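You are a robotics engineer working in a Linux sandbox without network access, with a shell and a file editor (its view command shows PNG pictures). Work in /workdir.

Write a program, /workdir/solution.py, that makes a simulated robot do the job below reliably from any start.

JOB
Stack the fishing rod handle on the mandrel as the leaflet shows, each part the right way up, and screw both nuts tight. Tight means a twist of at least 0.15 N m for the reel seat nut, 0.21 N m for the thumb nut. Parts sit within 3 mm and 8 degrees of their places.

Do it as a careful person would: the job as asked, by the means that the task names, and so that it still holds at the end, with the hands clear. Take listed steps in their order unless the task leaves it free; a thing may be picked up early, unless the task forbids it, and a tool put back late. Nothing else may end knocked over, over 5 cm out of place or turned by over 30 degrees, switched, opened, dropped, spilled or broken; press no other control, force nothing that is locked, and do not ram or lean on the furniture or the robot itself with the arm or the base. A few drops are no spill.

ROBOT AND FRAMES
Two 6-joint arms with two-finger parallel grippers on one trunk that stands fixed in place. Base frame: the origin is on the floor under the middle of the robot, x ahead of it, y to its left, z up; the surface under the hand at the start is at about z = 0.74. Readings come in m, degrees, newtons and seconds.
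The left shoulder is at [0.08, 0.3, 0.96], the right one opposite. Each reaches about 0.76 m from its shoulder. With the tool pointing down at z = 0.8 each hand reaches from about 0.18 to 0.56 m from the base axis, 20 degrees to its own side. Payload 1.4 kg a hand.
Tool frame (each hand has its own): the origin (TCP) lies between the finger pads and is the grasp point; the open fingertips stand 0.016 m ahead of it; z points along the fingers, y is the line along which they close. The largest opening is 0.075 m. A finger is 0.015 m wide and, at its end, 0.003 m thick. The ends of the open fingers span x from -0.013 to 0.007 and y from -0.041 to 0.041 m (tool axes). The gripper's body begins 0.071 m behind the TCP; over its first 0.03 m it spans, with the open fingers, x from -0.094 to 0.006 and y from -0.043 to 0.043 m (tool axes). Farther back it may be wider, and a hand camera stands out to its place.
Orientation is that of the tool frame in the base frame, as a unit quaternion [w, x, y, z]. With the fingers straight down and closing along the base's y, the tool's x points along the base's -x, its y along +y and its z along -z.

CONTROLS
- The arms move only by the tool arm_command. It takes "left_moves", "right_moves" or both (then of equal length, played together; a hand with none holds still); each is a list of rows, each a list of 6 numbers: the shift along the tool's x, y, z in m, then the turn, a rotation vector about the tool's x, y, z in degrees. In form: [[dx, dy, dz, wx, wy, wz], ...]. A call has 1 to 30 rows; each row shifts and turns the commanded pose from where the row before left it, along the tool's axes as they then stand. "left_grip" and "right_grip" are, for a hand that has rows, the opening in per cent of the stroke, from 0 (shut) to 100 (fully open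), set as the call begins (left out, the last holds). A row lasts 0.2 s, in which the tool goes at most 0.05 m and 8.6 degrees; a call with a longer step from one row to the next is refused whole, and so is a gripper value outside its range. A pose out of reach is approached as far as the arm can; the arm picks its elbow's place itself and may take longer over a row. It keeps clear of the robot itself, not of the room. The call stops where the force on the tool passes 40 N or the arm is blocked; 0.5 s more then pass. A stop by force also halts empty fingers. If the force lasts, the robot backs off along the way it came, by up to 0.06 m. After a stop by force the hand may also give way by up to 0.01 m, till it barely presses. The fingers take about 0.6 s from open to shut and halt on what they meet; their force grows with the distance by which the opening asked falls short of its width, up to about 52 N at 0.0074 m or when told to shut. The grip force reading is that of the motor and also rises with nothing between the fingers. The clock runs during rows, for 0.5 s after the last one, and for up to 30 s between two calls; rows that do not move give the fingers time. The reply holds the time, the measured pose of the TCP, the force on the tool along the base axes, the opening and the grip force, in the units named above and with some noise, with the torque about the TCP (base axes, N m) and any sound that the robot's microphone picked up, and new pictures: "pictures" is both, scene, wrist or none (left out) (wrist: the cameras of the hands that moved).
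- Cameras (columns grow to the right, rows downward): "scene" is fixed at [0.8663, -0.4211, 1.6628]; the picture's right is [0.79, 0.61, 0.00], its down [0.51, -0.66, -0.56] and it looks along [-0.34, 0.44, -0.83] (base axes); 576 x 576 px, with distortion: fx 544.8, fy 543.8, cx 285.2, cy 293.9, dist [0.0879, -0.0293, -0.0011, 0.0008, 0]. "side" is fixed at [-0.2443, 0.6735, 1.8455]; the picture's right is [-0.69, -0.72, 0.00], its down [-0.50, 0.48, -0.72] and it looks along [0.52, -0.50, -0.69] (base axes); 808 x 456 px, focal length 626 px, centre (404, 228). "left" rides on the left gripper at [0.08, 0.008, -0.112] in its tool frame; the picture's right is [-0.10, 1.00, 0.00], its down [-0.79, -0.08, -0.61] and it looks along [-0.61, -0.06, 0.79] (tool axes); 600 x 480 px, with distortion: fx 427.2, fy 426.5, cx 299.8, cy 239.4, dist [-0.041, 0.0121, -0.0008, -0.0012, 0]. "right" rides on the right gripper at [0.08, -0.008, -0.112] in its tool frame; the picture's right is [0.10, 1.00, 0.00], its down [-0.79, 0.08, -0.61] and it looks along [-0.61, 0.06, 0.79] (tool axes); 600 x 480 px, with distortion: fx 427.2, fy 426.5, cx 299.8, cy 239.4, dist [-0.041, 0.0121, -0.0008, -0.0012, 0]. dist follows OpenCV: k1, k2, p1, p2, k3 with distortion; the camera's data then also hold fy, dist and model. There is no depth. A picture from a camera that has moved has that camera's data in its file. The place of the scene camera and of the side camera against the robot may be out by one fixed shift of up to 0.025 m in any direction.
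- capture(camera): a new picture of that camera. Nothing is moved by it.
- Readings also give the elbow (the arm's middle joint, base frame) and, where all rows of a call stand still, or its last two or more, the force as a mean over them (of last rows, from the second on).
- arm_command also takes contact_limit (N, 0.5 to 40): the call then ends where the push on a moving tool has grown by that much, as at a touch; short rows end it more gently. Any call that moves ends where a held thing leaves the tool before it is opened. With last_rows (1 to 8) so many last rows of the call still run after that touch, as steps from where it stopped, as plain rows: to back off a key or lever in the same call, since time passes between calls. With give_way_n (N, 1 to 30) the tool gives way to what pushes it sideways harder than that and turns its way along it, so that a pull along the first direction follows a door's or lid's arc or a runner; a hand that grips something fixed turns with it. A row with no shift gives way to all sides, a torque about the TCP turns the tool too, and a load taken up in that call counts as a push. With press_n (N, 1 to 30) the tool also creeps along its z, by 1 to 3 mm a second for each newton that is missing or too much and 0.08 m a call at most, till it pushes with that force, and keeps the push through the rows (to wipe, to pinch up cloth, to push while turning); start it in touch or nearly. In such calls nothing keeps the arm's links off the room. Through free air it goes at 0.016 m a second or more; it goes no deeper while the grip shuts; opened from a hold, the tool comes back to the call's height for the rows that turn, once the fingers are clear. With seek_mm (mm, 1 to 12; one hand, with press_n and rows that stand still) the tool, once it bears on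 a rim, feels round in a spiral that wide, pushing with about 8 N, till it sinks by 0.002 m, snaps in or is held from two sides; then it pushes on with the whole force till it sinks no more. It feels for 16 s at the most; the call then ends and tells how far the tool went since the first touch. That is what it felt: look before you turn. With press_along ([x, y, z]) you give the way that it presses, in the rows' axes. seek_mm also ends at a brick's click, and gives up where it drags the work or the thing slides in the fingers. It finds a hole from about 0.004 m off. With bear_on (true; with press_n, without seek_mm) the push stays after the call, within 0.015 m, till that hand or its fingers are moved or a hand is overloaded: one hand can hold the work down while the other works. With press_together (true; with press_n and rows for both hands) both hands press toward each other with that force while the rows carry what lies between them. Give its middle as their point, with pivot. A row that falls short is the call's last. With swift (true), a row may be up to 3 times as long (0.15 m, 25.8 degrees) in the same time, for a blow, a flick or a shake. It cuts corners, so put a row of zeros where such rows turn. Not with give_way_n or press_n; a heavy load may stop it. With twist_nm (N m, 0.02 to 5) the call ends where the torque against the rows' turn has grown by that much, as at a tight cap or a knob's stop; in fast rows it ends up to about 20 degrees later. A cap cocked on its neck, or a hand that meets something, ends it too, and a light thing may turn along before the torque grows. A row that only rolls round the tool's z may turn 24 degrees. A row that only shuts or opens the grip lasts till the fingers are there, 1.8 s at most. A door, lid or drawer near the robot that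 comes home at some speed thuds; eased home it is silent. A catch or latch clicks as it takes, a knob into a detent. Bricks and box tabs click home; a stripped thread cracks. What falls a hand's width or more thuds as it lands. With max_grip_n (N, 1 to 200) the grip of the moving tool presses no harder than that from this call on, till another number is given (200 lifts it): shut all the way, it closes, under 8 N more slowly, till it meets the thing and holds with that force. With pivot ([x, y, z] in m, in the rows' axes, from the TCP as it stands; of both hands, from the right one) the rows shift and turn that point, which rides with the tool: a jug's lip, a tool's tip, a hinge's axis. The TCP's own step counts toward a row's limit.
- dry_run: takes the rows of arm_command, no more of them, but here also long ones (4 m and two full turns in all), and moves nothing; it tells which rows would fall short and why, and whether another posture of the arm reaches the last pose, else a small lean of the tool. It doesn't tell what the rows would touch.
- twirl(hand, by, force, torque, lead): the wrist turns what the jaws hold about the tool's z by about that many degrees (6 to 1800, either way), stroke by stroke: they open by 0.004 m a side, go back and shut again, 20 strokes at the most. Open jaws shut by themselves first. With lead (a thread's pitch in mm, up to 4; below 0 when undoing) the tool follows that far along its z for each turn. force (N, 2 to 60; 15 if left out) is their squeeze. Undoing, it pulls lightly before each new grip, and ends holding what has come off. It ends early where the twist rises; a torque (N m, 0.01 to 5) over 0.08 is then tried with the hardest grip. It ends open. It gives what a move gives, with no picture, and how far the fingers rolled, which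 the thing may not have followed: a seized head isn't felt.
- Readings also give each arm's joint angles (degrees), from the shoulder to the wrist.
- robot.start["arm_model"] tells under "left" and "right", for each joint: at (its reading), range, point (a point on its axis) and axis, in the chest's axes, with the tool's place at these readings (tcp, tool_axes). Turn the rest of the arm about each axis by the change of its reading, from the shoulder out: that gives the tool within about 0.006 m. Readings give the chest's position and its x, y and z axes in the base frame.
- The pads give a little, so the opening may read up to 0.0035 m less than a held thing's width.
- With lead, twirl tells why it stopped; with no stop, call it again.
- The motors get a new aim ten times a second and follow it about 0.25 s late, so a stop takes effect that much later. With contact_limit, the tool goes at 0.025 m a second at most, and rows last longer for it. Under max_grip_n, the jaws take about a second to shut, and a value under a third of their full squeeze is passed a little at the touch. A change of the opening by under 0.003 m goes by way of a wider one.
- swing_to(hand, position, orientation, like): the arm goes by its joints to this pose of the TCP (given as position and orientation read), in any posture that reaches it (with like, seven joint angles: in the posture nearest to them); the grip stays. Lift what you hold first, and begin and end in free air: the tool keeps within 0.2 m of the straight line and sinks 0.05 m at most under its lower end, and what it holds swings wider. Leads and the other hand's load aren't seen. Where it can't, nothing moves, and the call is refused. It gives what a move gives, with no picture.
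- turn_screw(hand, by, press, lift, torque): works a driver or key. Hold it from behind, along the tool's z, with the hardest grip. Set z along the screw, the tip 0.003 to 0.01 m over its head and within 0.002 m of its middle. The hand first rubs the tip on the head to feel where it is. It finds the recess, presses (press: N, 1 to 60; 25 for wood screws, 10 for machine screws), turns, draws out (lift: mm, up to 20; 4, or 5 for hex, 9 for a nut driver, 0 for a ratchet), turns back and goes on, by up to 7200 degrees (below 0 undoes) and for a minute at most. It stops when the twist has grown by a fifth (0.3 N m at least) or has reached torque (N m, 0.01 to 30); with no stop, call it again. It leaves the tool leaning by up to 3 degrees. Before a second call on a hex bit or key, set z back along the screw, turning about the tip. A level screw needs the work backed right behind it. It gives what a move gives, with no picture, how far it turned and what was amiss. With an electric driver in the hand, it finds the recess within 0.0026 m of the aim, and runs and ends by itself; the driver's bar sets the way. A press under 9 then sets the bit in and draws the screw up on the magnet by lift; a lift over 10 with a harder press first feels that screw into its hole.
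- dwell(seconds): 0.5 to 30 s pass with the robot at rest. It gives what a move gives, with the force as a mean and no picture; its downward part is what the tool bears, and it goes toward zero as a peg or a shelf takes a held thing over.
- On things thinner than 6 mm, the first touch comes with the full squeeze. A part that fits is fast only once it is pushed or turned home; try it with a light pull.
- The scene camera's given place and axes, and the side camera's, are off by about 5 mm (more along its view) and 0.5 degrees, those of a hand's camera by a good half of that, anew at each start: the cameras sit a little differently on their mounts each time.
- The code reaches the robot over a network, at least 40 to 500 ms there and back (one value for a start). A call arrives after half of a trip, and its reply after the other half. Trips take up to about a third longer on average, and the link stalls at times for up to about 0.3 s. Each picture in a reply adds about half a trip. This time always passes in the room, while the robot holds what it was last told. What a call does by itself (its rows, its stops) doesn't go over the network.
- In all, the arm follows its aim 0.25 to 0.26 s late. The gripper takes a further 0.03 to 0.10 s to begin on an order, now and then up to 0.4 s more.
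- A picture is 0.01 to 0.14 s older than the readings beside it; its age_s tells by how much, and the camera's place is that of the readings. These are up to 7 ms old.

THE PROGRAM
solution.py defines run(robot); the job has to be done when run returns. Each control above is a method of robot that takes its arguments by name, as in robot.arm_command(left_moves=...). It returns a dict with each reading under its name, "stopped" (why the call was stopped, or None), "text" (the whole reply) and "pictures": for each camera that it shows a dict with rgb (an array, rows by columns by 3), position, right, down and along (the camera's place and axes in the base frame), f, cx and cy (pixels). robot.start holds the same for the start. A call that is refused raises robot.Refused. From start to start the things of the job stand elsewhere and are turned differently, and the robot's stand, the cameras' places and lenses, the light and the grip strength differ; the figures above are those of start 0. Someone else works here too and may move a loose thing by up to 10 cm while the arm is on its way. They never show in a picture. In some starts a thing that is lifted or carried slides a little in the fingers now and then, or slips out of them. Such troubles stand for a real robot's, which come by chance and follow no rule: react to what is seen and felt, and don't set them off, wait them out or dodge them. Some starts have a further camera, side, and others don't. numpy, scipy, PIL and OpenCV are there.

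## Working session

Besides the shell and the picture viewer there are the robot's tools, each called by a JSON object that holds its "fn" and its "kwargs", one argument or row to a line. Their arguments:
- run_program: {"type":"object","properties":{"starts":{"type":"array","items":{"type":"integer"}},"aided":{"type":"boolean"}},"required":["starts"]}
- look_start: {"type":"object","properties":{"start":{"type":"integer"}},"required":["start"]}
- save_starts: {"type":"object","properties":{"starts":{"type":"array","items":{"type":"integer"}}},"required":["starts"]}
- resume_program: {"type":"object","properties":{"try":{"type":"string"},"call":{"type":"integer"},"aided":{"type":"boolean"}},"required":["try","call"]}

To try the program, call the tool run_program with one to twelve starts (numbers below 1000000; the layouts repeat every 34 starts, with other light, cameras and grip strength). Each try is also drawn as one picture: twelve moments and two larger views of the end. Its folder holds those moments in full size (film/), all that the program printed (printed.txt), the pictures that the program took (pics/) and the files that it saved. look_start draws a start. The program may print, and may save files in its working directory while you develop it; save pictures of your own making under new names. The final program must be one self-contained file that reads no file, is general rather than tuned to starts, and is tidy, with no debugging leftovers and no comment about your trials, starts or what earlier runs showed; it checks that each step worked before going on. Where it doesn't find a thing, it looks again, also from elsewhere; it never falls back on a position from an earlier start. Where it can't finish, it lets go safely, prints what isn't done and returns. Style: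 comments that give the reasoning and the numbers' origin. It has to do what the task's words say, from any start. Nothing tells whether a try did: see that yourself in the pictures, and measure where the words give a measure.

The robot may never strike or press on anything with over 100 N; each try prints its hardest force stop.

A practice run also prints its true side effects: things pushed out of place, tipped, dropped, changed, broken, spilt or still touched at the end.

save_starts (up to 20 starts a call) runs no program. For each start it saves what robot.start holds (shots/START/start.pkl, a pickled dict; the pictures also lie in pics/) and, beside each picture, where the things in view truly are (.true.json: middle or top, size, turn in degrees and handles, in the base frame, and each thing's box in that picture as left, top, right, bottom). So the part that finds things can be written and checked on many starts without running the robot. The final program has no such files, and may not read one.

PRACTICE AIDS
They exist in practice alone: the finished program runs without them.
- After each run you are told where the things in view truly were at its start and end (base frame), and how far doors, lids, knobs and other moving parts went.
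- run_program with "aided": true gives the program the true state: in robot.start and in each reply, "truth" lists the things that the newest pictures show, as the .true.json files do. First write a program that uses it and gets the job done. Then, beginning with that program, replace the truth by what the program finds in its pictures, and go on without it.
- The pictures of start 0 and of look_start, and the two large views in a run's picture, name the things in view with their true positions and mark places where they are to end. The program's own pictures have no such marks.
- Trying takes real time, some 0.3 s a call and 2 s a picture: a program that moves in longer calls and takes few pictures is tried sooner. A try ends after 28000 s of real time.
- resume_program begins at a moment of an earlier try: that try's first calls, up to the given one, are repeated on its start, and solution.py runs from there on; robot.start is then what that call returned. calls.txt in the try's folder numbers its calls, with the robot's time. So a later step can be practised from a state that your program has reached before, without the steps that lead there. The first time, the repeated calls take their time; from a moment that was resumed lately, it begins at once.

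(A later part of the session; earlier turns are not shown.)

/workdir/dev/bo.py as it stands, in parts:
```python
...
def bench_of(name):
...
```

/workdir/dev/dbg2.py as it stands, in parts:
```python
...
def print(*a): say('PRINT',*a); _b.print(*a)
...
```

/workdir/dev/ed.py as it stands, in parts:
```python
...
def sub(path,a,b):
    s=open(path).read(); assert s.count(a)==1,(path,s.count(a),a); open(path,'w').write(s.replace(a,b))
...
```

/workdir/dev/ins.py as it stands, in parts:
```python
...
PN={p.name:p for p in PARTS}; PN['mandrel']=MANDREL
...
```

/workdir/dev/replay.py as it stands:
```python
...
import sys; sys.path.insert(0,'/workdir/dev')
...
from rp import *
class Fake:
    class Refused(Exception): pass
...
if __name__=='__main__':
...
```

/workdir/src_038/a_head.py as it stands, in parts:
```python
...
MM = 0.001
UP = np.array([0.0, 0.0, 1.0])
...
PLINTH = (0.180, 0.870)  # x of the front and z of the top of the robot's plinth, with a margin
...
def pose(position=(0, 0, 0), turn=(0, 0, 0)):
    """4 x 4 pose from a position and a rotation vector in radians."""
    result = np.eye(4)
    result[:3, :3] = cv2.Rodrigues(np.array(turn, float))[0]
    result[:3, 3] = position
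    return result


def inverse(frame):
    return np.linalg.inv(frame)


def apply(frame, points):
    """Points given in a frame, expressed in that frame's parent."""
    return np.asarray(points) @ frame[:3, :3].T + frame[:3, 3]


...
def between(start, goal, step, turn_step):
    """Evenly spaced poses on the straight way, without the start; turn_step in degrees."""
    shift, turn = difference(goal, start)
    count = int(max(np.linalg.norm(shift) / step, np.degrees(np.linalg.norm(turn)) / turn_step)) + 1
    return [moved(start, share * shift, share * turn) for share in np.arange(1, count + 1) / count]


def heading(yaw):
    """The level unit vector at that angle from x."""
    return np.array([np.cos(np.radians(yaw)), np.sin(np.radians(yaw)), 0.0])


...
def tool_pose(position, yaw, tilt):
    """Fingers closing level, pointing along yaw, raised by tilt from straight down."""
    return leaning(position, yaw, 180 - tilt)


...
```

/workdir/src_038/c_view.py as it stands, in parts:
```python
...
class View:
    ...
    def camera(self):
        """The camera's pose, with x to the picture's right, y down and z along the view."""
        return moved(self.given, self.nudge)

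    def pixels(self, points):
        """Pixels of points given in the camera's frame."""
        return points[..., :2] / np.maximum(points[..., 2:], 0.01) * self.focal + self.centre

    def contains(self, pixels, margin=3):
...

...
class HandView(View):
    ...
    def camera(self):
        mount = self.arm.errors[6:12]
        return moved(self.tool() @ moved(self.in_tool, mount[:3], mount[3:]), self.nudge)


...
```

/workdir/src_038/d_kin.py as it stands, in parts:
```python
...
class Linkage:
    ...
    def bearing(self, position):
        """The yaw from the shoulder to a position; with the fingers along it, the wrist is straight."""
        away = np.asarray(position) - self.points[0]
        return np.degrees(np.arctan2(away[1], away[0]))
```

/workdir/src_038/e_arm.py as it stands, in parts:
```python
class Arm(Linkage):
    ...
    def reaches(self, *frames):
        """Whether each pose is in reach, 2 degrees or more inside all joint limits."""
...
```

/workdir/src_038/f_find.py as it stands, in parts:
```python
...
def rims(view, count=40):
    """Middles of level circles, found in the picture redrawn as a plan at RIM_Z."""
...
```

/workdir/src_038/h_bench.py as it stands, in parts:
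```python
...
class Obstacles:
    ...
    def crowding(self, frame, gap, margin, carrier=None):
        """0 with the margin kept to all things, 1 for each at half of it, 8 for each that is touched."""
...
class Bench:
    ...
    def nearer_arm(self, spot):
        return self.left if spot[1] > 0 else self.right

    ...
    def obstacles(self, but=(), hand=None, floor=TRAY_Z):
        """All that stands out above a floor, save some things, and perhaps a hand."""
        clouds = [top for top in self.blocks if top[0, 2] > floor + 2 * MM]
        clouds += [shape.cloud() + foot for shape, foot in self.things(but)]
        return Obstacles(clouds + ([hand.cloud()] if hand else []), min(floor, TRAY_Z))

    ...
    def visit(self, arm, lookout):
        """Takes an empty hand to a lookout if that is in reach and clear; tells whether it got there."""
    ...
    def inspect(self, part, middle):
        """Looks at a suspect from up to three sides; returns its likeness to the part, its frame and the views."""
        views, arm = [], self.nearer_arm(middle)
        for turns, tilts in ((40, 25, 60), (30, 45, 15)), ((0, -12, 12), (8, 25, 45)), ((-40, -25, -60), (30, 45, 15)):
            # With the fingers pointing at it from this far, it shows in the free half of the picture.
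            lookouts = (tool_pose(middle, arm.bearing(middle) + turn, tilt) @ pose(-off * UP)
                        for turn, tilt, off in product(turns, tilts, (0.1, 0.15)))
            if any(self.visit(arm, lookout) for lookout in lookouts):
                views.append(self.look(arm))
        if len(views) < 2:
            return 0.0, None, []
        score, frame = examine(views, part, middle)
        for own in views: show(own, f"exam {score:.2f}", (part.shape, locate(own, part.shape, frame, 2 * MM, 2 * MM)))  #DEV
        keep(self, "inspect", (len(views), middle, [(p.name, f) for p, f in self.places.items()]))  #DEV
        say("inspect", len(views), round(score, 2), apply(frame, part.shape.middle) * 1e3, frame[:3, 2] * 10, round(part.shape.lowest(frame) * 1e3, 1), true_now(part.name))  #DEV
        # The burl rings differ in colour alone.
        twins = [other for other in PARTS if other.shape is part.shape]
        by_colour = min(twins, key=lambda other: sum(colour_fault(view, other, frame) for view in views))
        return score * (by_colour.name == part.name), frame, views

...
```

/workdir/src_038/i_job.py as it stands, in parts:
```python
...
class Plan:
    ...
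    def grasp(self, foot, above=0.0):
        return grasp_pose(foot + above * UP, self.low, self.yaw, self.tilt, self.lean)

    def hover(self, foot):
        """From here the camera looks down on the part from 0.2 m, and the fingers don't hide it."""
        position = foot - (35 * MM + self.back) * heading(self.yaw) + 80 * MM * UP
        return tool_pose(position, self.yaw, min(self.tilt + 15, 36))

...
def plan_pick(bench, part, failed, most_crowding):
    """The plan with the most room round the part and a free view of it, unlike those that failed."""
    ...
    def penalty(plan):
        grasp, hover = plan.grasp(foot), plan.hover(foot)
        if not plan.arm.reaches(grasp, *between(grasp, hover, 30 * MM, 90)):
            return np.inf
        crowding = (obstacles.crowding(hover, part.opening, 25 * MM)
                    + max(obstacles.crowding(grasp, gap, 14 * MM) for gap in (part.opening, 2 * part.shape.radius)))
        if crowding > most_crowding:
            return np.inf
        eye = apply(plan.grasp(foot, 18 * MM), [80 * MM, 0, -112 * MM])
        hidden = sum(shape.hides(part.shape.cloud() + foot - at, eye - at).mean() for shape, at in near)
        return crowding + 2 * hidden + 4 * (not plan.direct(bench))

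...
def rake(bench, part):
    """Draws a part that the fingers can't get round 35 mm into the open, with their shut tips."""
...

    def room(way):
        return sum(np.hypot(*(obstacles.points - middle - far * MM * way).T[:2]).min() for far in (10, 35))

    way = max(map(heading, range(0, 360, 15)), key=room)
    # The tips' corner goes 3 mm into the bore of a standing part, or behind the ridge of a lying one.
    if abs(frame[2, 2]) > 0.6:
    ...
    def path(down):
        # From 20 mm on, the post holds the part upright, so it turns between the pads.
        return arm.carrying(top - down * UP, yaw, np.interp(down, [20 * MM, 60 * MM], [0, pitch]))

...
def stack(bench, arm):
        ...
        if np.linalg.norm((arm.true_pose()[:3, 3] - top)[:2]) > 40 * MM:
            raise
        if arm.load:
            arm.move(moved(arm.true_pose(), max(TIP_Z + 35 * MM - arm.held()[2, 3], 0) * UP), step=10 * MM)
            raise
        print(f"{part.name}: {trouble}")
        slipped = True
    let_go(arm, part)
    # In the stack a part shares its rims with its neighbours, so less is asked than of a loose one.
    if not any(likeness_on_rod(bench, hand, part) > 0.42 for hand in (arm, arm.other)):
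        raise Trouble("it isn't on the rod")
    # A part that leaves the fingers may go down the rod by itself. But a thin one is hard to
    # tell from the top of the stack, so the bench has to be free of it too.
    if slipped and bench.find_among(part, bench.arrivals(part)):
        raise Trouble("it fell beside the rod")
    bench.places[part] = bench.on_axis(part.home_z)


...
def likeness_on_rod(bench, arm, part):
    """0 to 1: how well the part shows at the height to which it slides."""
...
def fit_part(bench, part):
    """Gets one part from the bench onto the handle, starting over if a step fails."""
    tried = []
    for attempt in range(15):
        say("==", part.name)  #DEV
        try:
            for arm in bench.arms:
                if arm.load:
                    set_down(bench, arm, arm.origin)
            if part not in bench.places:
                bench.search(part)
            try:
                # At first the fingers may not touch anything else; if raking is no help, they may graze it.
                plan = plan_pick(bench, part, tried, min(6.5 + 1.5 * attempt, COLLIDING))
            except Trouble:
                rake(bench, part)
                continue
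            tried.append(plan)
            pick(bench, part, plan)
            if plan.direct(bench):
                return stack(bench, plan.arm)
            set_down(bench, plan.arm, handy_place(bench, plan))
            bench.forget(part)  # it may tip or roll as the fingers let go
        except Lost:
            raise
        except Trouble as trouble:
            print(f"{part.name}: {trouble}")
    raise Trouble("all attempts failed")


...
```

```bash
cd /workdir && cat src/c_view.py src/e_arm.py src/f_find.py
```

```text
# ------------------------------------------------------------------ seeing

def tints(rgb):
    """Log brightness and the log ratios red to green and green to blue; the 10 calms the grain in the dark."""
    red, green, blue = cv2.split(np.log(rgb + 10))
    return np.dstack([(red + green + blue) / 3, red - green, green - blue])


class View:
    """One picture, with the hands and the known things that may hide something in it."""

    arm = None  # the arm that carries the camera

    def __init__(self, picture, arms, screens=()):
        self.hands, self.screens = [(arm, arm.reading) for arm in arms], screens
        self.focal = np.array([picture["f"], picture.get("fy", picture["f"])])
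        self.centre = np.array([picture["cx"], picture["cy"]])
        self.given = pose(picture["position"], turn_of(np.c_[picture["right"], picture["down"], picture["along"]]))
        self.nudge = np.zeros(3)  # a shift of the camera that brings known things into place
        self.raw, self.lens = np.asarray(picture["rgb"]), np.array(picture.get("dist", np.zeros(5)), float)
        self.size = self.raw.shape[1::-1]

    @lru_cache(maxsize=4)
    def developed(self):
        """The picture without distortion, and its two gradients; they take 10 MB, so only a few are kept."""
        matrix = np.diag([*self.focal, 1.0])
        matrix[:2, 2] = self.centre
        maps = cv2.initUndistortRectifyMap(matrix, self.lens, None, matrix, self.size, cv2.CV_32FC1)
        rgb = cv2.remap(np.float32(self.raw), *maps, cv2.INTER_LINEAR, borderMode=cv2.BORDER_REPLICATE)
        smooth = cv2.GaussianBlur(rgb, (0, 0), 0.7)
        # Gradients relative to the local brightness: black parts get edges too.
        level = cv2.GaussianBlur(rgb.mean(2), (0, 0), 4)[..., None] + 30
        return smooth, [cv2.Sobel(smooth, cv2.CV_32F, 1 - k, k, scale=1 / 8) / level for k in (0, 1)]

    @property
    def rgb(self):
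        return self.developed()[0]

    def camera(self):
        """The camera's pose, with x to the picture's right, y down and z along the view."""
        return moved(self.given, self.nudge)

    def pixels(self, points):
        """Pixels of points given in the camera's frame."""
        return points[..., :2] / np.maximum(points[..., 2:], 0.01) * self.focal + self.centre

    def contains(self, pixels, margin=3):
        return ((pixels > margin) & (pixels < np.array(self.size) - 1 - margin)).all(-1)

    def shows(self, points):
        """Which points (base frame) are in the picture and not behind the robot or a known part."""
        camera = self.camera()
        shown = self.contains(self.pixels(apply(inverse(camera), points)))
        for arm, reading in self.hands:
            nudge, margin = (self.nudge, 0.7 * MM) if arm is self.arm else (0.0, 1.5 * MM)
            into = inverse(moved(arm.true_pose(reading), nudge))
            shown &= ~hand_model(round(reading.gap / MM)).hides(apply(into, points), apply(into, camera[:3, 3]), margin)
        if camera[0, 3] < PLINTH[0]:  # it looks over the plinth's front edge
            (ahead, _, up), (edge, height) = (points - camera[:3, 3]).T, PLINTH - camera[:3:2, 3]
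            shown &= up * edge > ahead * height
        for shape, foot in self.screens:
            shown &= ~shape.hides(points - foot, camera[:3, 3] - foot)
        return shown

    def sample(self, image, pixels):
        return cv2.remap(image, pixels.astype(np.float32), None, cv2.INTER_LINEAR)

    def colours(self, points):
        """The tints at points given in the base frame."""
        return tints(self.sample(self.rgb, self.pixels(apply(inverse(self.camera()), points))[None]))[0]

    def normals(self, points, tangents):
        """Directions in the picture that are square to an outline given in the camera's frame."""
        along = unit(tangents[..., :2] - points[..., :2] / points[..., 2:] * tangents[..., 2:])
        return np.stack([-along[..., 1], along[..., 0]], -1)

    def edges(self, pixels, normals):
        """Colour contrast across the normals, less where the edge runs another way."""
        gx, gy = (self.sample(slope, pixels) for slope in self.developed()[1])
        normals = normals.astype(np.float32)
        across = ((gx * normals[..., :1] + gy * normals[..., 1:]) ** 2).sum(-1)
        return np.sqrt(across) * (across / ((gx ** 2 + gy ** 2).sum(-1) + 1e-9)) ** 2


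class HandView(View):
    """A picture of a hand camera, whose place follows the arm's calibration as that gets better."""

    def __init__(self, picture, arm, screens=()):
        super().__init__(picture, (arm, arm.other), screens)
        self.arm, self.reading = arm, arm.reading
        self.in_tool = inverse(self.reading.pose) @ self.given

    def tool(self):
        return self.arm.true_pose(self.reading)

    def camera(self):
        mount = self.arm.errors[6:12]
        return moved(self.tool() @ moved(self.in_tool, mount[:3], mount[3:]), self.nudge)


FAINT = 0.02  # change of brightness per pixel at which an edge counts half; the grain gives well under that


def clarity(contrast):
    """0 to 1: a faint true edge counts nearly as much as a glint."""
    return contrast ** 2 / (contrast ** 2 + FAINT ** 2)


def seen_outline(view, shape, frame, spacing=MM):
    """The outline's points and tangents in the camera's frame, and the share of it that shows."""
    camera = view.camera()
    points, tangents = shape.outline(apply(inverse(frame), camera[:3, 3]), spacing)
    shown = np.ones(len(points), bool) if isinstance(shape, Fingers) else view.shows(apply(frame, points))
    into = inverse(camera) @ frame
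    return apply(into, points[shown]), tangents[shown] @ into[:3, :3].T, shown.mean()


def shift_scores(view, shape, frame, shifts, spacing=2 * MM):
    """How much of the outline lies on edges for each shift of the frame, and the share that shows."""
    points, tangents, share = seen_outline(view, shape, frame, spacing)
    if not len(points):
        return np.zeros(len(shifts)), 0.0
    scores = []
    for batch in np.array_split(shifts @ view.camera()[:3, :3], len(shifts) // 500 + 1):
        shifted = (points + batch[:, None]).astype(np.float32)
        scores.append(clarity(view.edges(view.pixels(shifted), view.normals(shifted, tangents))).mean(1))
    return np.concatenate(scores), share


def lattice(*spans):
    """All sums of the given (direction, reach, step) ranges."""
    shifts = np.zeros((1, 3))
    for direction, reach, step in spans:
        count = int(round(reach / step))
        line = np.arange(-count, count + 1)[:, None] * step * np.asarray(direction)
        shifts = (shifts[:, None] + line).reshape(-1, 3)
    return shifts


@dataclass
class Fit:
    frame: np.ndarray
    covariance: np.ndarray
    score: float  # the share of the outline that has an edge near it
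    exactness: float  # the share that has it within about half a pixel
    length: int  # mm of the outline that show

    @property
    def evidence(self):
        """The mm of outline that match beyond chance; unlike the shares, it doesn't favour poses that hide edges."""
        return (self.score + self.exactness - 0.6) / 2 * self.length


def fit(views, shape, frame, spread, reaches=(4, 3, 2, 2, 2)):
    """Pulls the outline onto the nearest edges; spread is the doubt in the frame's shift and turn.

    Each round looks that many pixels to both sides of the outline, and takes one Gauss-Newton step.
    """
    start, spread = frame, np.maximum(spread, 1e-7)
    for reach in reaches:
        matrix = np.diag(spread ** -2.0)
        vector = matrix @ np.concatenate(difference(start, frame))
        marks = []
        for view in views:
            points, tangents, _ = seen_outline(view, shape, frame)
            if len(points) < 8:
                continue
            camera = view.camera()
            pixels, normals = view.pixels(points), view.normals(points, tangents)
            steps = np.arange(-reach - 0.5, reach + 0.6, 0.5)
            contrast = view.edges(pixels[:, None] + steps[:, None] * normals[:, None], normals[:, None])
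            score = clarity(contrast[:, len(steps) // 2])
            contrast = cv2.GaussianBlur(contrast, (3, 1), 0)
            left, middle, right = contrast[:, :-2], contrast[:, 1:-1], contrast[:, 2:]
            merit = np.sqrt(middle) * (middle >= left) * (middle >= right) * np.exp(-(steps[1:-1] / reach) ** 2)
            best = np.arange(len(points)), merit.argmax(1)
            # A parabola through the peak and its neighbours places the edge between the steps.
            bend = 2 * middle[best] - left[best] - right[best]
            miss = steps[1:-1][best[1]] + 0.25 * (right[best] - left[best]) / np.maximum(bend, 1e-9)
            weight = (merit[best] > 0) * clarity(middle[best]) / (1 + (miss / (0.4 * reach)) ** 2)
            marks += zip(score, weight * np.exp(-miss ** 2))
            slope = np.c_[normals, -(normals * points[:, :2]).sum(1) / points[:, 2]]
            slope = (slope * view.focal[0] / points[:, 2:]) @ camera[:3, :3].T
            slope = np.c_[slope, np.cross(apply(camera, points) - frame[:3, 3], slope)]
            matrix += slope.T @ (slope * weight[:, None])
            vector += slope.T @ (weight * miss)
        step = np.linalg.solve(matrix, vector)
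        frame = moved(frame, step[:3], step[3:])
    return Fit(frame, np.linalg.inv(matrix), *np.mean(marks or [(0, 0)], axis=0), len(marks))


class Arm(Linkage):
    """Moves one arm through poses given in the true base frame."""

    WIDEST = 75 * MM

    def __init__(self, robot, side):
        super().__init__(robot.start, side)
        self.robot = robot
        self.sign = 1 if side == "left" else -1
        self.aim = self.reading.pose  # the commanded pose, which the robot doesn't report
        self.other = None
        self.mount = np.zeros(6)  # the camera's shift and turn against its given place
        self.load = None  # the part in the fingers
        self.grip = None  # and its pose in the tool frame
        self.origin = None  # and where it was picked up

    def rows_to(self, goal, step, turn_step):
        """Rows along the straight line from the present aim to a goal as read."""
        rows = []
        for frame in between(self.aim, goal, step, turn_step):
            change = inverse(self.aim) @ frame
            # The robot rounds each row; rounding here too keeps the aim from drifting.
            row = np.r_[change[:3, 3].round(4), np.degrees(turn_of(change)).round(1)]
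            self.aim = self.aim @ pose(row[:3], np.radians(row[3:]))
            rows.append(row.tolist())
        return rows

    def move(self, *goals, step=45 * MM, turn_step=8.0, rest=0, gap=None, **options):
        """Goes through the goals and rests for some rows; returns why it stopped short, or None.

        The robot allows 50 mm and 8.6 degrees a row, and 30 rows a call.
        """
        rows = [row for goal in goals for row in self.rows_to(self.as_read(goal), step, turn_step)]
        rows += [[0.0] * 6] * rest
        if gap is not None:
            options[f"{self.side}_grip"] = float(np.clip(100 * gap / self.WIDEST, 0, 100))
        for first in range(0, len(rows), 30):
            options[f"{self.side}_moves"] = rows[first:first + 30]
            reply = self.robot.arm_command(**options)
            self.read(reply)
            self.other.read(reply)
            if reply["stopped"] or "out of reach" in reply["text"]:
                self.correct(1.0)
                return reply["stopped"] or "out of reach"
        return None

    def correct(self, share=0.7):
        """Counts a share of the present miss into the aim, so that the next move makes up for it."""
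        shift, turn = difference(self.reading.pose, self.aim)
        self.aim = moved(self.aim, share * shift, share * turn)

    def settle(self, goal, tolerance):
        """Works against sag and friction till the tool is at the goal; returns the miss that is left."""
        for attempt in range(4):
            if attempt:
                self.correct()
            self.move(goal, step=12 * MM, turn_step=4.0)
            miss = np.linalg.norm(difference(goal, self.true_pose())[0])
            if miss < tolerance:
                break
        return miss

    def close(self, squeeze):
        self.move(rest=1, gap=0.0, max_grip_n=float(squeeze))

    def open(self, gap):
        self.move(rest=1, gap=gap)
        self.load = None

    def holds(self, part):
        """Whether the gap fits the part; the pads give by up to 3.5 mm."""
        return 2 * part.shape.corners[:, 0].min() - 3.5 * MM < self.reading.gap < 2 * part.shape.radius + 3 * MM

    def check_load(self):
        if self.load and not self.holds(self.load):
            self.load = None
            raise Trouble("it left the fingers")

    def held(self):
        """The load's pose."""
        return self.true_pose() @ self.grip

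    def carrying(self, foot, yaw, pitch=0.0):
        """The tool's pose that holds the load upright at foot; pitch raises the fingers about it."""
        return leaning(foot, yaw, -pitch) @ inverse(self.grip)

    def mirrored(self, x, y, z, yaw, tilt):
        """A pose given for the left arm, on this arm's side."""
        return tool_pose([x, y * self.sign, z], yaw * self.sign, tilt)

    def reaches(self, *frames):
        """Whether each pose is in reach, 2 degrees or more inside all joint limits."""
        for frame in frames:
            joints, met = self.solve(inverse(self.base) @ frame)
            room = (joints - self.errors[:6] - self.limits.T) * [[1], [-1]]
            # The elbow is straight at 14 degrees; near that the arm falls far behind its aim.
            if not met or room.min() < np.radians(2) or joints[2] < np.radians(35):
                return False
            # The camera stands out towards the robot, and has to miss its plinth and the shoulder.
            camera = apply(frame, hand_model(0).pieces[-1])
            if (camera[:, ::2] < PLINTH).all(1).any() or np.hypot(*(camera - self.points[0]).T[:2]).min() < 70 * MM:
                return False
        return True

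    def cloud(self):
        """Points on the hand, and round the wrist and forearm, which are about 80 mm thick."""
        elbow, wrist, hand = self.chain(self.reading.joints)[1][2:5]
        line = np.r_[np.linspace(elbow, wrist, 10), np.linspace(wrist, hand, 3)]
        around = (line[:, None] + 40 * MM * np.r_[np.eye(3), -np.eye(3)]).reshape(-1, 3)
        return np.r_[apply(self.true_pose(), hand_model(round(self.reading.gap / MM)).cloud()), around]


# ------------------------------------------------------------ finding parts

RIM_Z = TRAY_Z + 13 * MM  # the middling height of a part's top rim


def plan_grid(spans, z, step):
    """A level grid of points over spans in x and y."""
    return np.stack(np.meshgrid(*[np.arange(*span, step) for span in spans], [z]), -1)[:, :, 0]


BENCH_PLAN = plan_grid(BENCH, TRAY_Z, 2 * MM)


def rims(view, count=40):
    """Middles of level circles, found in the picture redrawn as a plan at RIM_Z."""
    # Beyond 0.45 m the camera looks at the rims too flatly.
    plan = plan_grid([np.clip(span, at - 0.45, at + 0.45) for span, at in zip(BENCH, view.camera()[:2, 3])], RIM_Z, MM)
    pixels = view.pixels(apply(inverse(view.camera()), plan))
    image = np.log(view.sample(view.rgb, pixels) + 30)
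    gx, gy = (cv2.Sobel(image, cv2.CV_32F, 1 - k, k, scale=1 / 8) for k in (0, 1))
    power = (gx ** 2 + gy ** 2).sum(2)
    weight = view.contains(pixels) / (power + FAINT ** 2)
    # Edge directions as doubled angles, so that dark on light counts as light on dark.
    doubled = [(gx ** 2 - gy ** 2).sum(2) * weight, 2 * (gx * gy).sum(2) * weight]
    y, x = np.mgrid[-21:22, -21:22]
    answers = []
    for radius in np.geomspace(4.5, 19, 16):  # mm, from the narrowest bore to the flange
        ring = np.exp(-(np.hypot(x, y) - radius) ** 2 / 0.7)
        answers.append(sum(cv2.filter2D(field, -1, ring / ring.sum() * wave(2 * np.arctan2(y, x)))
                           for field, wave in zip(doubled, (np.cos, np.sin))))
    places = peaks(np.max(answers, axis=0), plan, 0.35, 5)[0]
    return places[view.shows(places)][:count]


def register(view, things):
    """Nudges a fixed camera, which may be out by 25 mm and a bit, till the things show at their places."""
    right, down, along = view.given[:3, :3].T
    shifts = lattice((right, 48 * MM, 1.5 * MM), (down, 48 * MM, 1.5 * MM), (along, 40 * MM, 20 * MM))
    merit = sum(np.multiply(*shift_scores(view, shape, pose(foot), shifts, 4 * MM)) for shape, foot in things)
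    view.nudge = view.nudge - shifts[merit.argmax()]


def silhouettes(view, things):
    """A mask of the pixels that the things cover, with 2 px to spare."""
    mask = np.zeros(view.rgb.shape[:2], np.uint8)
    for shape, foot in things:
        pixels = view.pixels(apply(inverse(view.camera()), shape.cloud() + foot))
        cv2.fillConvexPoly(mask, cv2.convexHull(pixels.round().astype(np.int32)), 1)
    return cv2.dilate(mask, np.ones((5, 5)))


def emptied(view, later, things):
    """The view's picture with the things' places looking like their surroundings in the later one."""
    vacated = silhouettes(view, things)
    return np.where(vacated[..., None], cv2.inpaint(np.uint8(later), vacated, 3, cv2.INPAINT_TELEA), view.rgb)


def arrival_map(view, later, gone, come, part):
    """0 to 1 over the bench: where a fixed camera's later picture has the part's colour, and the view hasn't.

    The things that are known to have gone or come in between are left out. The first of those gone is
    the part itself: if it still stands there, that counts as an arrival.
    """
    now, change = tints(later), np.inf
    for then in tints(emptied(view, later, gone[:1])), tints(emptied(view, later, gone)):
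        # The arms don't come back to quite the same pose, so edges may have shifted by a pixel.
        lowest, highest = (spread(then, np.ones((3, 3))) for spread in (cv2.erode, cv2.dilate))
        # Shadows change the brightness more than the hue.
        change = np.minimum(change, np.linalg.norm((now - np.clip(now, lowest, highest)) / [0.2, 0.08, 0.08], axis=2))
    # Any colour counts a little, since a shiny part may mirror a lamp.
    answer = np.clip(change - 0.5, 0, 1) * (0.2 + 0.8 / (1 + part.faults(now) ** 2)) * (1 - silhouettes(view, come))
    return cv2.GaussianBlur(view.sample(answer, view.pixels(apply(inverse(view.camera()), BENCH_PLAN))), (0, 0), 4)


def peaks(answer, plan, least, apart):
    """The places and heights of an answer's peaks, that many cells apart, the highest first."""
    found = (answer == cv2.dilate(answer, np.ones((2 * apart + 1,) * 2))) & (answer > least)
    order = np.argsort(-answer[found])
    return plan[found][order], answer[found][order]


def along_ray(view, point, z):
    """Where the line of sight through the point is at the height z."""
    eye = view.camera()[:3, 3]
    return eye + (point - eye) * (z - eye[2]) / (point[2] - eye[2])


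def sight_axes(view, point):
    """Unit vectors across, up and along the line of sight."""
    along = unit(point - view.camera()[:3, 3])
    across = unit(np.cross(along, UP))
    return across, np.cross(across, along), along


def find_mount(views):
    """The camera's true seat on the gripper, from where the fingertips show."""
    found = []
    for view in views:
        tool, camera, fingers = view.tool(), view.camera(), Fingers(view.reading.gap)
        right, down, along = camera[:3, :3].T
        shifts = lattice((right, 8 * MM, 0.7 * MM), (down, 8 * MM, 0.7 * MM), (along, 10 * MM, 2 * MM))
        best = shifts[shift_scores(view, fingers, tool, shifts)[0].argmax()]
        seen = fit([view], fingers, moved(tool, best), [4 * MM] * 3 + [0.005] * 3)
        found.append(np.concatenate(difference(inverse(seen.frame) @ camera, view.in_tool)))
    return np.median(found, axis=0)


def find_tip(view, place, reach):
    """The mandrel's tip near a place: where the rod's flanks end in a chamfer."""
    across, up, along = sight_axes(view, place)
    shifts = lattice((across, reach, 0.25 * MM), (UP, reach, 0.25 * MM))
    flanks, end, beyond = (shift_scores(view, shape, pose(place), shifts, MM)[0]
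                           for shape in (TIP.shape, TIP_END, BEYOND_TIP))
    merit = 2 * flanks + end - 0.5 * beyond - 0.15 * (np.linalg.norm(shifts, axis=1) / reach) ** 2
    return fit([view], TIP.shape, pose(place + shifts[merit.argmax()]), [0.7 * MM] * 3 + [0.005] * 3, (2, 1.5, 1.5))


def locate(view, shape, frame, sideways, upward, turns=((0, 0, 0),)):
    """The body within reach of where it is expected, trying it with each of the turns."""
    across, up, along = sight_axes(view, frame[:3, 3])
    shifts = lattice((across, sideways, 0.5 * MM), (up, upward, 0.5 * MM), (along, 4 * MM, 4 * MM))
    merit = np.array([shift_scores(view, shape, moved(frame, turn=turn), shifts)[0] for turn in turns])
    # Of two matches that are nearly as good, the one nearer to the expected pose wins.
    merit -= 0.05 * (np.linalg.norm(shifts, axis=1) / sideways) ** 2 + 0.15 * np.linalg.norm(turns, axis=1)[:, None]
    turn, shift = np.unravel_index(merit.argmax(), merit.shape)
    spread = [2 * MM] * 3 + [0.05 if len(turns) > 1 else 0.01] * 3
    return fit([view], shape, moved(frame, shifts[shift], turns[turn]), spread, (3, 2, 2, 2))


def is_overturned(views, shape, frame):
    """Whether a body matches better, by 10 mm of outline, with its foot where the frame has its top."""
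    def lead(view):
        near = locate(view, shape, frame, 7 * MM, 7 * MM).frame
        as_given, turned = (locate(view, shape, at, 3 * MM, 7 * MM) for at in (near, shape.turned_over(near)))
        return turned.evidence - as_given.evidence
    return not shape.reversible and sum(map(lead, views)) > 10


def block_yaw(views, block, place):
    """The direction of a block's long side, from -90 to 90 degrees."""
    yaws = np.arange(-90, 90, 2)
    merit = [[np.multiply(*shift_scores(view, block, leaning(place, yaw, 0), np.zeros((1, 3)))) for yaw in yaws]
             for view in views]
    return yaws[np.sum(merit, axis=0).argmax()]
```

```bash
cd /workdir && sed -n 1,60p src/a_head.py && cat dev/fp.py dev/bo.py && ls runs | tail -12 && grep -n "insert" runs/038_31/printed.txt | head -40
```

```text
"""Stacks the sixteen parts of a fishing rod handle on the mandrel and screws both nuts tight.

The bores leave under 1 mm of play, while the soft arms are out by millimetres and degrees. So all
that matters is measured in pictures, by fitting the parts' known outlines to the edges there:

1. Survey. The hand cameras look at the bench from many postures. One adjustment of all sightings
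   gives the places of the parts and the errors of the arms' joints.
2. Picking. Each part is sighted twice more on the way down and gripped from the side with slanting
   fingers, so that the gripper's body can pass the rod later.
3. Stacking. The two hand cameras, square to each other, measure the held part against the rod's
   tip. The hand leads it down the rod, lets go and looks whether it is there.
4. Screwing. The whole hand swings round the rod, stroke by stroke, till the twist is reached.

A part that has been moved, or has left the fingers, is searched for with all cameras and picked up
as it lies. Lengths are in m and angles in degrees, except where mm or radians are named.
"""
from copy import copy
from dataclasses import dataclass
from functools import lru_cache
from itertools import chain, product

import cv2
import numpy as np
from scipy.cluster.hierarchy import fclusterdata
from scipy.optimize import linear_sum_assignment
from scipy.spatial import ConvexHull
from scipy.spatial.transform import Rotation

MM = 0.001
UP = np.array([0.0, 0.0, 1.0])
TABLE_Z = 0.740  # from the task; the other heights add the kit's measured sizes to it
TRAY_Z = TABLE_Z + 9 * MM
STRIP_Z = TRAY_Z + 8 * MM  # the two thinnest parts lie on narrow strips on a tray
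BASE_Z = TABLE_Z + 20 * MM  # the mandrel's wooden base
FLANGE_Z = BASE_Z + 4 * MM  # the steel flange on which the stack begins
TIP_Z = FLANGE_Z + 262 * MM  # the end of the mandrel's rod
PLINTH = (0.180, 0.870)  # x of the front and z of the top of the robot's plinth, with a margin
BENCH = ((0.22, 0.76), (-0.52, 0.56))  # spans in x and y that are searched: all that the hands can reach


class Trouble(Exception):
    """A step didn't work."""


class Lost(Trouble):
    """A thing wasn't found anywhere, so that trying again is of no use."""


# ---------------------------------------------------------------- geometry

def pose(position=(0, 0, 0), turn=(0, 0, 0)):
    """4 x 4 pose from a position and a rotation vector in radians."""
    result = np.eye(4)
    result[:3, :3] = cv2.Rodrigues(np.array(turn, float))[0]
    result[:3, 3] = position
    return result


def inverse(frame):
    return np.linalg.inv(frame)
import sys; sys.path.insert(0,'/workdir/dev')
from bo import *
out=[]
rp.say=lambda *a: out.append(a)
for name in sys.argv[1:]:
    b=bench_of(name); s=''; t=time.time()
    def put(a,T):
        j=a.solve(T)[0]; a.reading=Reading(a.chain(j)[0],j,.03,0,0)
    for a in b.arms: a.set_errors(np.zeros(15)); put(a,a.mirrored(*PARKED))
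    for p in PARTS:
        pl=plan_pick(b,p,[],6.5); a=pl.arm; f=b.forget(p); a.load=p; a.grip=inverse(pl.grasp(f))@leaning(f,pl.yaw,0); put(a,pl.grasp(f,.045))
        if np.linalg.norm((a.other.true_pose()[:3,3]-f)[:2])<.24: put(a.other,a.other.mirrored(*PARKED))
        yaw=plan_stacking(b,a)
        if b.inner_arm_first()[0] is not a: put(a.other,watch_pose(b,a,yaw))
        R=b.route(a,a.carrying(b.on_axis(TIP_Z+.02),yaw),.03); put(a.other,watch_pose(b,a,yaw))
        s+=f' {p.name.split()[0][:4]}:'+'>'.join(f'{T[2,3]*100:.0f}' for T in R[:-1])+f'/{out[-1][-1].sum():.0f}'
        b.places[p]=b.on_axis(p.home_z); a.load=None; put(a,drawn_back(a.carrying(b.places[p],yaw),.04,.025))
    print(s,round(time.time()-t),flush=True)
import sys; sys.path.insert(0,'/workdir/dev')
from ins import *
import rp,time
rp.say=lambda *a: print('   ',*a) if a[0].startswith('plan') else None
def bench_of(name):
    r=Run(name); b=r.b; left=list(PARTS)
    for n,f in r.P:
        if n!='mandrel': p=[q for q in left if q.name==n][0]; left.remove(p); b.places[p]=f
    for p in left: b.places[p]=np.array([float(x) for x in re.findall(r'-?\d+\.?\d*',[e[3] for e in r.events if e[0]=='inspect'][0])][2:5])/1e3-p.shape.middle
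    views=[r.view(i) for i in [i for i,l in enumerate(r.L) if l[0]=='capture'][:16]]
    b.add_block(views,BASE,b.on_axis(BASE_Z))
    for p in PARTS:
        if p.level==STRIP_Z: b.add_block(views,STRIP,b.places[p])
    t=time.time(); b.add_trays(views); print(name,'trays %.0fs'%(time.time()-t),[(np.round(cv2.minAreaRect(np.float32(c[:,:2]))[0],3).tolist(),round(cv2.minAreaRect(np.float32(c[:,:2]))[2])) for c in b.blocks[3:]])
    return b
if __name__=='__main__':
  for name,cases in(('035_27',[('green burl ring',(.46,.044,.76),UP),('cushion ring',(.328,-.224,.74),UP)]),('035_23',[('winding check',(.413,-.313,.74),UP)]),('035_30',[('sliding hood',(.442,.042,.752),heading(130))])):
    b=bench_of(name)
    for n,f,ax in cases:
        p=PN[n]; f=np.array(f); b.forget(p); arm=b.nearer_arm(f); O=b.obstacles()
        print(n,[next(((turn,tilt,off) for turn,tilt,off in product(turns,tilts,(.1,.15)) for L in [tool_pose(f,arm.bearing(f)+turn,tilt)@pose(-off*UP)] if arm.reaches(L) and not O.crowding(L,arm.WIDEST,25*MM)),None) for turns,tilts in(((40,25,60),(30,45,15)),((0,-12,12),(8,25,45)),((-40,-25,-60),(30,45,15)))])
        b.places[p]=f; b.axes[p]=ax; tried=[]
        b.make_room=b.travel=lambda *a: None
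        for a in b.arms: a.settle=a.move=lambda *g,**k: None
        try: plan_pick(b,p,tried,8)
        except Trouble: rake(b,p)
037_start75
037_start78
038_start27
038_start29
038_start31
038_start42
038_start46
038_start47
038_start56
038_start57
038_start58
038_start59grep: runs/038_31/printed.txt: No such file or directory
```

```bash
cd /workdir && cat > /tmp/e1.py <<'EOF'
import sys; sys.path.insert(0,'/workdir/dev')
from ed import *
sub('src/a_head.py','''PLINTH = (0.180, 0.870)  # x of the front and z of the top of the robot's plinth, with a margin
BENCH = ((0.22, 0.76)''','''PLINTH = np.array([0.165, 0.860])  # x of the front and z of the top of the robot's plinth
EYE = np.array([80, 0, -112]) * MM  # a hand camera's place in the tool frame
BENCH = ((0.19, 0.76)''')
sub('src/c_view.py','''        if camera[0, 3] < PLINTH[0]:  # it looks over the plinth's front edge
            (ahead, _, up), (edge, height) = (points - camera[:3, 3]).T, PLINTH - camera[:3:2, 3]
            shown &= up * edge > ahead * height
''','')
sub('src/c_view.py','''        shown = self.contains(self.pixels(apply(inverse(camera), points)))
''','''        shown = self.contains(self.pixels(apply(inverse(camera), points))) & past_plinth(camera[:3, 3], points)
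''')
sub('src/c_view.py','''class View:
''','''def past_plinth(eye, points):
    """Which points the plinth doesn't hide: the eye is in front of it, or sees them over its edge."""
    (ahead, _, up), (edge, height) = (points - eye).T, PLINTH - eye[::2]
    return (edge < 0) | (up * edge > ahead * height)


class View:
''')
sub('src/e_arm.py','''            if (camera[:, ::2] < PLINTH).all(1).any() or np.hypot(*(camera - self.points[0]).T[:2]).min() < 70 * MM:
''','''            if ((camera[:, ::2] < PLINTH + (15 * MM, 10 * MM)).all(1).any()
                    or np.hypot(*(camera - self.points[0]).T[:2]).min() < 70 * MM):
''')
sub('src/h_bench.py','''        for turns, tilts in ((40, 25, 60), (30, 45, 15)), ((0, -12, 12), (8, 25, 45)), ((-40, -25, -60), (30, 45, 15)):
''','''        aside = np.array([40, 25, 60, 85])
        for turns, tilts in (aside, (30, 45, 15)), ((0, -12, 12), (8, 25, 45, -10)), (-aside, (30, 45, 15)):
''')
sub('src/h_bench.py','''            if any(self.visit(arm, lookout) for lookout in lookouts):
''','''            if any(past_plinth(apply(lookout, EYE), middle) and self.visit(arm, lookout) for lookout in lookouts):
''')
sub('src/i_job.py','''        grasp, hover = plan.grasp(foot), plan.hover(foot)
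        if not plan.arm.reaches(grasp, *between(grasp, hover, 30 * MM, 90)):
''','''        grasp, hover = plan.grasp(foot), plan.hover(foot)
        if not (past_plinth(apply(hover, EYE), foot) and plan.arm.reaches(grasp, *between(grasp, hover, 30 * MM, 90))):
''')
sub('src/i_job.py','''[80 * MM, 0, -112 * MM])''','''EYE)''')
sub('src/i_job.py','''    # In the stack a part shares its rims with its neighbours, so less is asked than of a loose one.
    if not any(likeness_on_rod(bench, hand, part) > 0.42 for hand in (arm, arm.other)):
''','''    # In the stack a part shares its rims with its neighbours, so less is asked the more it consists of rims.
    least = np.interp(part.shape.height, [13 * MM, 30 * MM], [0.48, 0.58])
    if not any(likeness_on_rod(bench, hand, part) > least for hand in (arm, arm.other)):
''')
sub('src/i_job.py','for attempt in range(15):','for attempt in range(12):')
EOF
python3 /tmp/e1.py && sh dev/build.sh && grep -n "112\|BENCH" src/*.py; grep -n "insert" runs/038_start31/printed.txt | head -20; grep -n "height" src/a_head.py | head; cat src/b_parts.py
```

```text
src/a_head.py:38:EYE = np.array([80, 0, -112]) * MM  # a hand camera's place in the tool frame
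src/a_head.py:39:BENCH = ((0.19, 0.76), (-0.52, 0.56))  # spans in x and y that are searched: all that the hands can reach
src/f_find.py:13:BENCH_PLAN = plan_grid(BENCH, TRAY_Z, 2 * MM)
src/f_find.py:19:    plan = plan_grid([np.clip(span, at - 0.45, at + 0.45) for span, at in zip(BENCH, view.camera()[:2, 3])], RIM_Z, MM)
src/f_find.py:74:    return cv2.GaussianBlur(view.sample(answer, view.pixels(apply(inverse(view.camera()), BENCH_PLAN))), (0, 0), 4)
src/h_bench.py:293:        say("arrivals", *[f"{s[:2] * 1e3}{h:.2f}" for s, h in zip(*peaks(answer, BENCH_PLAN, 0.06, 12))][:5])  #DEV
src/h_bench.py:295:        for spot, height in list(zip(*peaks(answer, BENCH_PLAN, 0.2, 12)))[:5]:
3:wooden insert: it left the fingers
31:TABLE_Z = 0.740  # from the task; the other heights add the kit's measured sizes to it
118:    """A turned body: (radius, height) corners from the foot up and a bore radius, in mm.
128:        self.height = self.corners[-1, 1]
129:        self.middle = self.height / 2 * UP
132:    def radius_at(self, height):
133:        return np.interp(height, self.corners[:, 1], self.corners[:, 0], left=0, right=0)
139:        return np.array([radius * heading(yaw) + height * UP for radius, height in rings
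143:        """The height of its lowest point."""
147:        return frame @ leaning(self.height * UP, 0, 180)
151:        return np.max([np.hypot(*points.T[:2]) - self.radius, -points[:, 2], points[:, 2] - self.height], axis=0)


# ------------------------------------------------------------------ the kit

@dataclass
class Thread:
    pitch: float  # mm a turn
    lead_in: float  # mm that the nut slips on before its thread bites
    tight: float  # N m, from the task


@dataclass(eq=False)
class Part:
    name: str
    shape: Shape
    colour: tuple  # as View.colours gives it
    stacked: float = 0.0  # mm from the flange up to its foot in the finished handle
    level: float = TRAY_Z  # the height of what it is laid out on
    low: float = 3.0  # mm from its foot up to the fingertips' lower corner
    squeeze: float = 25.0  # N
    thread: Thread = None

    @property
    def home_z(self):
        return FLANGE_Z + self.stacked * MM

    @property
    def post(self):
        """The reel seat's barrel for a part with a wide bore, else the rod."""
        return BARREL if self.shape.bore > BARREL.shape.radius else TIP

    @property
    def rest_z(self):
        """The height to which its foot slides by itself."""
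        return self.post.z - self.thread.lead_in * MM if self.thread else self.home_z

    @property
    def opening(self):
        """The gap that leaves each finger 8 mm of room."""
        return 2 * self.shape.radius + 16 * MM

    @property
    def slack(self):
        """The room to leave under it in the fingers: as far as it can slide down and still be held."""
        return np.clip(self.shape.height - (self.low + 3) * MM, 7 * MM, 25 * MM)

    def faults(self, colours):
        """0 for its own colour, 1 at the edge (three sigma) of what light and camera make of it."""
        spread = [0.3, 0.08, 0.08] + 0.15 * np.abs(self.colour) * [0, 1, 1]
        return (((colours - self.colour) / spread) ** 2).sum(-1) / 9


@dataclass
class Post:
    """Something that parts are slipped over; its shape hangs down from the top at z."""
    shape: Shape
    z: float


# Sizes are measured on the kit, in mm; colours are each part's middling tints in the hand cameras.
ROD_RADIUS = 3.8
BARREL_RADIUS = 8.3
MANDREL = Part("mandrel", Shape([(18, -1), (18, 0), (ROD_RADIUS, 0), (ROD_RADIUS, 30)], rims=[1]),
               (4.7, 0.05, 0.06), level=FLANGE_Z)
ROD = Shape([(18, -1), (18, 0), (ROD_RADIUS, 0), (ROD_RADIUS, (TIP_Z - FLANGE_Z) / MM)], rims=[1])
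TIP = Post(Shape([(ROD_RADIUS, -55), (ROD_RADIUS, -19), (3.5, -19), (3.5, -3), (2.4, 0)], rims=[1, 4]), TIP_Z)
TIP_END = Shape([(3.5, -6), (3.5, -3), (2.4, 0)], rims=[2])
BEYOND_TIP = Shape([(3.5, 1), (3.5, 7)], rims=[])
BASE = Block(120, 90, 20)
TRAY = Block(198, 148, 9)
STRIP = Block(40, 10, 8)

BURL = Shape([(14, 0), (14, 12.7)], 4.7)
CORK = Shape([(14, 0), (14, 25.4)], 4.7)
SEAT = Part("reel seat", Shape([(12, 0), (12, 15), (BARREL_RADIUS, 15), (BARREL_RADIUS, 88)], 4.7),
            (4.1, 0.08, -0.17), 114.9, low=32)
BARREL = Post(Shape([(BARREL_RADIUS, -60), (BARREL_RADIUS, 0)], rims=[1]), SEAT.home_z + SEAT.shape.height)
# In the leaflet's order. Parts are gripped low, which leaves them room to slide in the fingers.
# The cones (hood, foregrip, winding check) are squeezed less, or they would spring out downward.
PARTS = [
    Part("butt cap", Shape([(11, 0), (14.5, 4), (14.5, 18)], 4.7), (4.2, 0.05, -0.17), 0.0, low=4),
    Part("dark burl ring", BURL, (4.2, 0.31, -0.03), 18.0),
    Part("cork ring", CORK, (4.8, 0.20, 0.24), 30.7, low=6),
    Part("green burl ring", BURL, (4.3, -0.35, 0.22), 56.1),
    Part("cork ring", CORK, (4.8, 0.20, 0.24), 68.8, low=6),
    Part("red burl ring", BURL, (4.2, 0.66, -0.13), 94.2),
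    Part("trim ring", Shape([(14, 0), (14, 8)], 4.7), (4.4, -0.16, -0.33), 106.9, low=1.5),
    SEAT,
    Part("wooden insert", Shape([(11, 0), (11, 38)], 9), (4.3, 0.26, 0.03), 129.9, TABLE_Z, low=23),
    Part("sliding hood", Shape([(13.2, 0), (11.2, 13)], 9), (4.7, 0.15, 0.15), 167.9, low=0.7, squeeze=8),
    Part("cushion ring", Shape([(11.9, 0), (11.9, 4)], 9), (5.1, 0.08, 0.10), 180.9, STRIP_Z, low=-3),
    Part("reel seat nut", Shape([(12.2, 0), (12.2, 11)], 8.5), (4.2, 0.13, -0.08), 184.9, low=1.5,
         thread=Thread(3.0, 9.0, 0.15)),
    Part("tapered foregrip", Shape([(13.5, 0), (9.3, 30)], 4.7), (4.7, 0.22, 0.23), 202.9, low=1, squeeze=12),
    Part("winding check", Shape([(9.5, 0), (6.7, 9)], 4.7), (4.5, 0.28, 0.51), 232.9, low=0, squeeze=3),
    Part("clamp washer", Shape([(11.5, 0), (11.5, 2)], 4.7), (4.8, 0.01, -0.05), 241.9, STRIP_Z, low=-4),
    Part("thumb nut", Shape([(7.5, 0), (7.5, 5), (15, 5), (15, 14)], 4), (4.3, 0.13, 0.36), 243.9, TABLE_Z, low=4,
         thread=Thread(1.25, 11.0, 0.21)),
]
SHAPES = {part.name: part.shape for part in PARTS}  #DEV
```

```bash
cd /workdir && cat > /tmp/t1.py <<'EOF'
import sys; sys.path.insert(0,'/workdir/dev')
from bo import *
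b=bench_of('038_31')
p=PN['wooden insert']
for f,ax in [((.218,.19,.751),heading(90)),((.2,.209,.751),heading(0)),((.2,.19,.751),heading(45)),((.22,.0,.751),heading(90)),((.25,-.1,.74),UP),((.22,-.3,.74),UP)]:
    f=np.array(f); b.places.pop(p,None); arm=b.nearer_arm(f); O=b.obstacles()
    aside=np.array([40,25,60,85])
    print(f,ax.round(1),[next(((int(turn),tilt,off) for turn,tilt,off in product(turns,tilts,(.1,.15)) for L in [tool_pose(f,arm.bearing(f)+turn,tilt)@pose(-off*UP)] if past_plinth(apply(L,EYE),f) and arm.reaches(L) and not O.crowding(L,arm.WIDEST,25*MM)),None) for turns,tilts in((aside,(30,45,15)),((0,-12,12),(8,25,45,-10)),(-aside,(30,45,15)))])
    b.places[p]=f; b.axes[p]=ax
    b.make_room=b.travel=lambda *a: None
    for a in b.arms: a.settle=a.move=lambda *g,**k: None
    try: plan_pick(b,p,[],8)
    except Trouble:
        try: rake(b,p)
        except Trouble as t: print('  ',t)
EOF
OMP_NUM_THREADS=1 timeout 550 python3 /tmp/t1.py 2>&1 | tail -20
```

```text
038_31 trays 6s [([0.424, -0.211], 72), ([0.442, 0.335], 66)]
[0.218 0.19  0.751] [0. 1. 0.] [(85, 15, 0.1), (0, -10, 0.1), (-40, 30, 0.1)]
    plan left -89 -54 52 -90 4.0
[0.2   0.209 0.751] [1. 0. 0.] [None, (0, -10, 0.1), (-40, 30, 0.15)]
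    plan rake right [15, 30] [-0.866 -0.5    0.   ]
[0.2   0.19  0.751] [0.7 0.7 0. ] [None, (0, -10, 0.1), (-40, 30, 0.1)]
    plan left -134 -96 0 -90 4.0
[0.22  0.    0.751] [0. 1. 0.] [(40, 30, 0.1), (0, 8, 0.1), (-25, 15, 0.15)]
    plan right 92 30 -10 90 0.0
[ 0.25 -0.1   0.74] [0. 0. 1.] [(40, 30, 0.1), (0, 8, 0.1), (-40, 15, 0.15)]
    plan right 76 30 52 0 0.0
[ 0.22 -0.3   0.74] [0. 0. 1.] [(60, 15, 0.1), (0, -10, 0.1), (-60, 15, 0.1)]
    plan right -48 -48 -10 0 4.0
```

```bash
cd /workdir && (OMP_NUM_THREADS=1 timeout 550 python3 dev/replay.py 038_56 2>&1 | tail -8)
```

```text
    views = self.find_among(part, chain(self.arrivals(part), self.look_all_over(part)))
  File "/workdir/src/h_bench.py", line 270, in find_among
    score, frame, views = self.inspect(part, middle)
                          ~~~~~~~~~~~~^^^^^^^^^^^^^^
  File "/workdir/src/h_bench.py", line 352, in inspect
    say("inspect", len(views), round(score, 2), apply(frame, part.shape.middle) * 1e3, frame[:3, 2] * 10, round(part.shape.lowest(frame) * 1e3, 1), true_now(part.name))  #DEV
                                                                                                                                                    ^^^^^^^^
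NameError: name 'true_now' is not defined
```

```bash
cd /workdir && cat dev/replay.py; ls runs/038_start56; grep -m3 -n "missing" runs/038_start56/*.txt; (OMP_NUM_THREADS=1 timeout 550 python3 dev/replay.py 038_57 2>&1 | tail -8)
```

```text
"""replays a logged run through the present source, call by call"""
import sys; sys.path.insert(0,'/workdir/dev')
import rp,resource,time,pickle
from rp import *
class Fake:
    class Refused(Exception): pass
    def __init__(s,name): s.f=open('/workdir/runs/'+name.replace('_','_start')+'/log.pkl','rb'); s.n=-1; s.start=s.next('start')
    def next(s,name):
        k,kw,q=pickle.load(s.f); s.n+=1; assert k==name,(s.n,k,name)
        q['pictures']={c:{**p,'rgb':cv2.imdecode(p['rgb'],1)} for c,p in q['pictures'].items()}; return q
    def __getattr__(s,name): return lambda **kw: s.next(name)
def watch(owner,name):
    f=getattr(owner,name)
    def g(*a,**k):
    setattr(owner,name,g)
if __name__=='__main__':
    for n in('register','calibrate','block_yaw','find_mount','examine'): watch(rp,n)
    t=time.time(); b=Bench(Fake(sys.argv[1])); b.survey(); print(time.time()-t)
calls.txt
crops.pkl
film
film.png
keep.pkl
log.pkl
out.txt
pics
printed.txt
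solution.py
runs/038_start56/out.txt:34:missing ['red burl ring']
find_mount 0.7s 189 189 | find_mount 0.6s 195 196 | calibrate 0.6s 277 260 | calibrate 0.7s 277 260 | block_yaw 2.1s 277 209 | calibrate 1.0s 277 209 | block_yaw 1.3s 277 209 | block_yaw 1.4s 277 209 | block_yaw 2.9s 277 210 | block_yaw 2.7s 277 210 | register 2.8s 277 219 | register 2.2s 277 223 | 85.23596692085266
```

```bash
cd /workdir && cat > /tmp/e2.py <<'EOF'
import sys; sys.path.insert(0,'/workdir/dev')
from ed import *
sub('src/i_job.py','''    def room(way):
        return sum(np.hypot(*(obstacles.points - middle - far * MM * way).T[:2]).min() for far in (10, 35))

    way = max(map(heading, range(0, 360, 15)), key=room)
''','''    def room(spot):
        return min(np.hypot(*(obstacles.points - spot).T[:2]).min(), spot[0] - PLINTH[0])

    way = max(map(heading, range(0, 360, 15)), key=lambda to: sum(room(middle + far * MM * to) for far in (10, 35)))
''')
EOF
python3 /tmp/e2.py && sh dev/build.sh && OMP_NUM_THREADS=1 timeout 550 python3 /tmp/t1.py 2>&1 | grep rake; cp -r src src_039; sh dev/build.sh final; wc -l solution.py; grep -n "DEV\|say(\|show(\|keep(\|true_now\|spy(\|pickle\|open(\"" solution.py; awk 'length>120' solution.py; python3 -m pyflakes solution.py 2>&1 | head; python3 -c "import solution"; grep -n -i "trial\|start [0-9]\|earlier run\|tried" solution.py; cat dev/build.sh
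```

```text
    plan rake right [15, 30] [1. 0. 0.]
2024 solution.py
python3.13: No module named pyflakes
1968:    tried = []
1978:                plan = plan_pick(bench, part, tried, min(6.5 + 1.5 * attempt, COLLIDING))
1982:            tried.append(plan)
cd /workdir
if [ "$1" = final ]; then cat src/[a-z]_*.py | grep -v '#DEV$' > solution.py; else cat src/[a-z]_*.py dev/dbg2.py $1 > solution.py; fi
```

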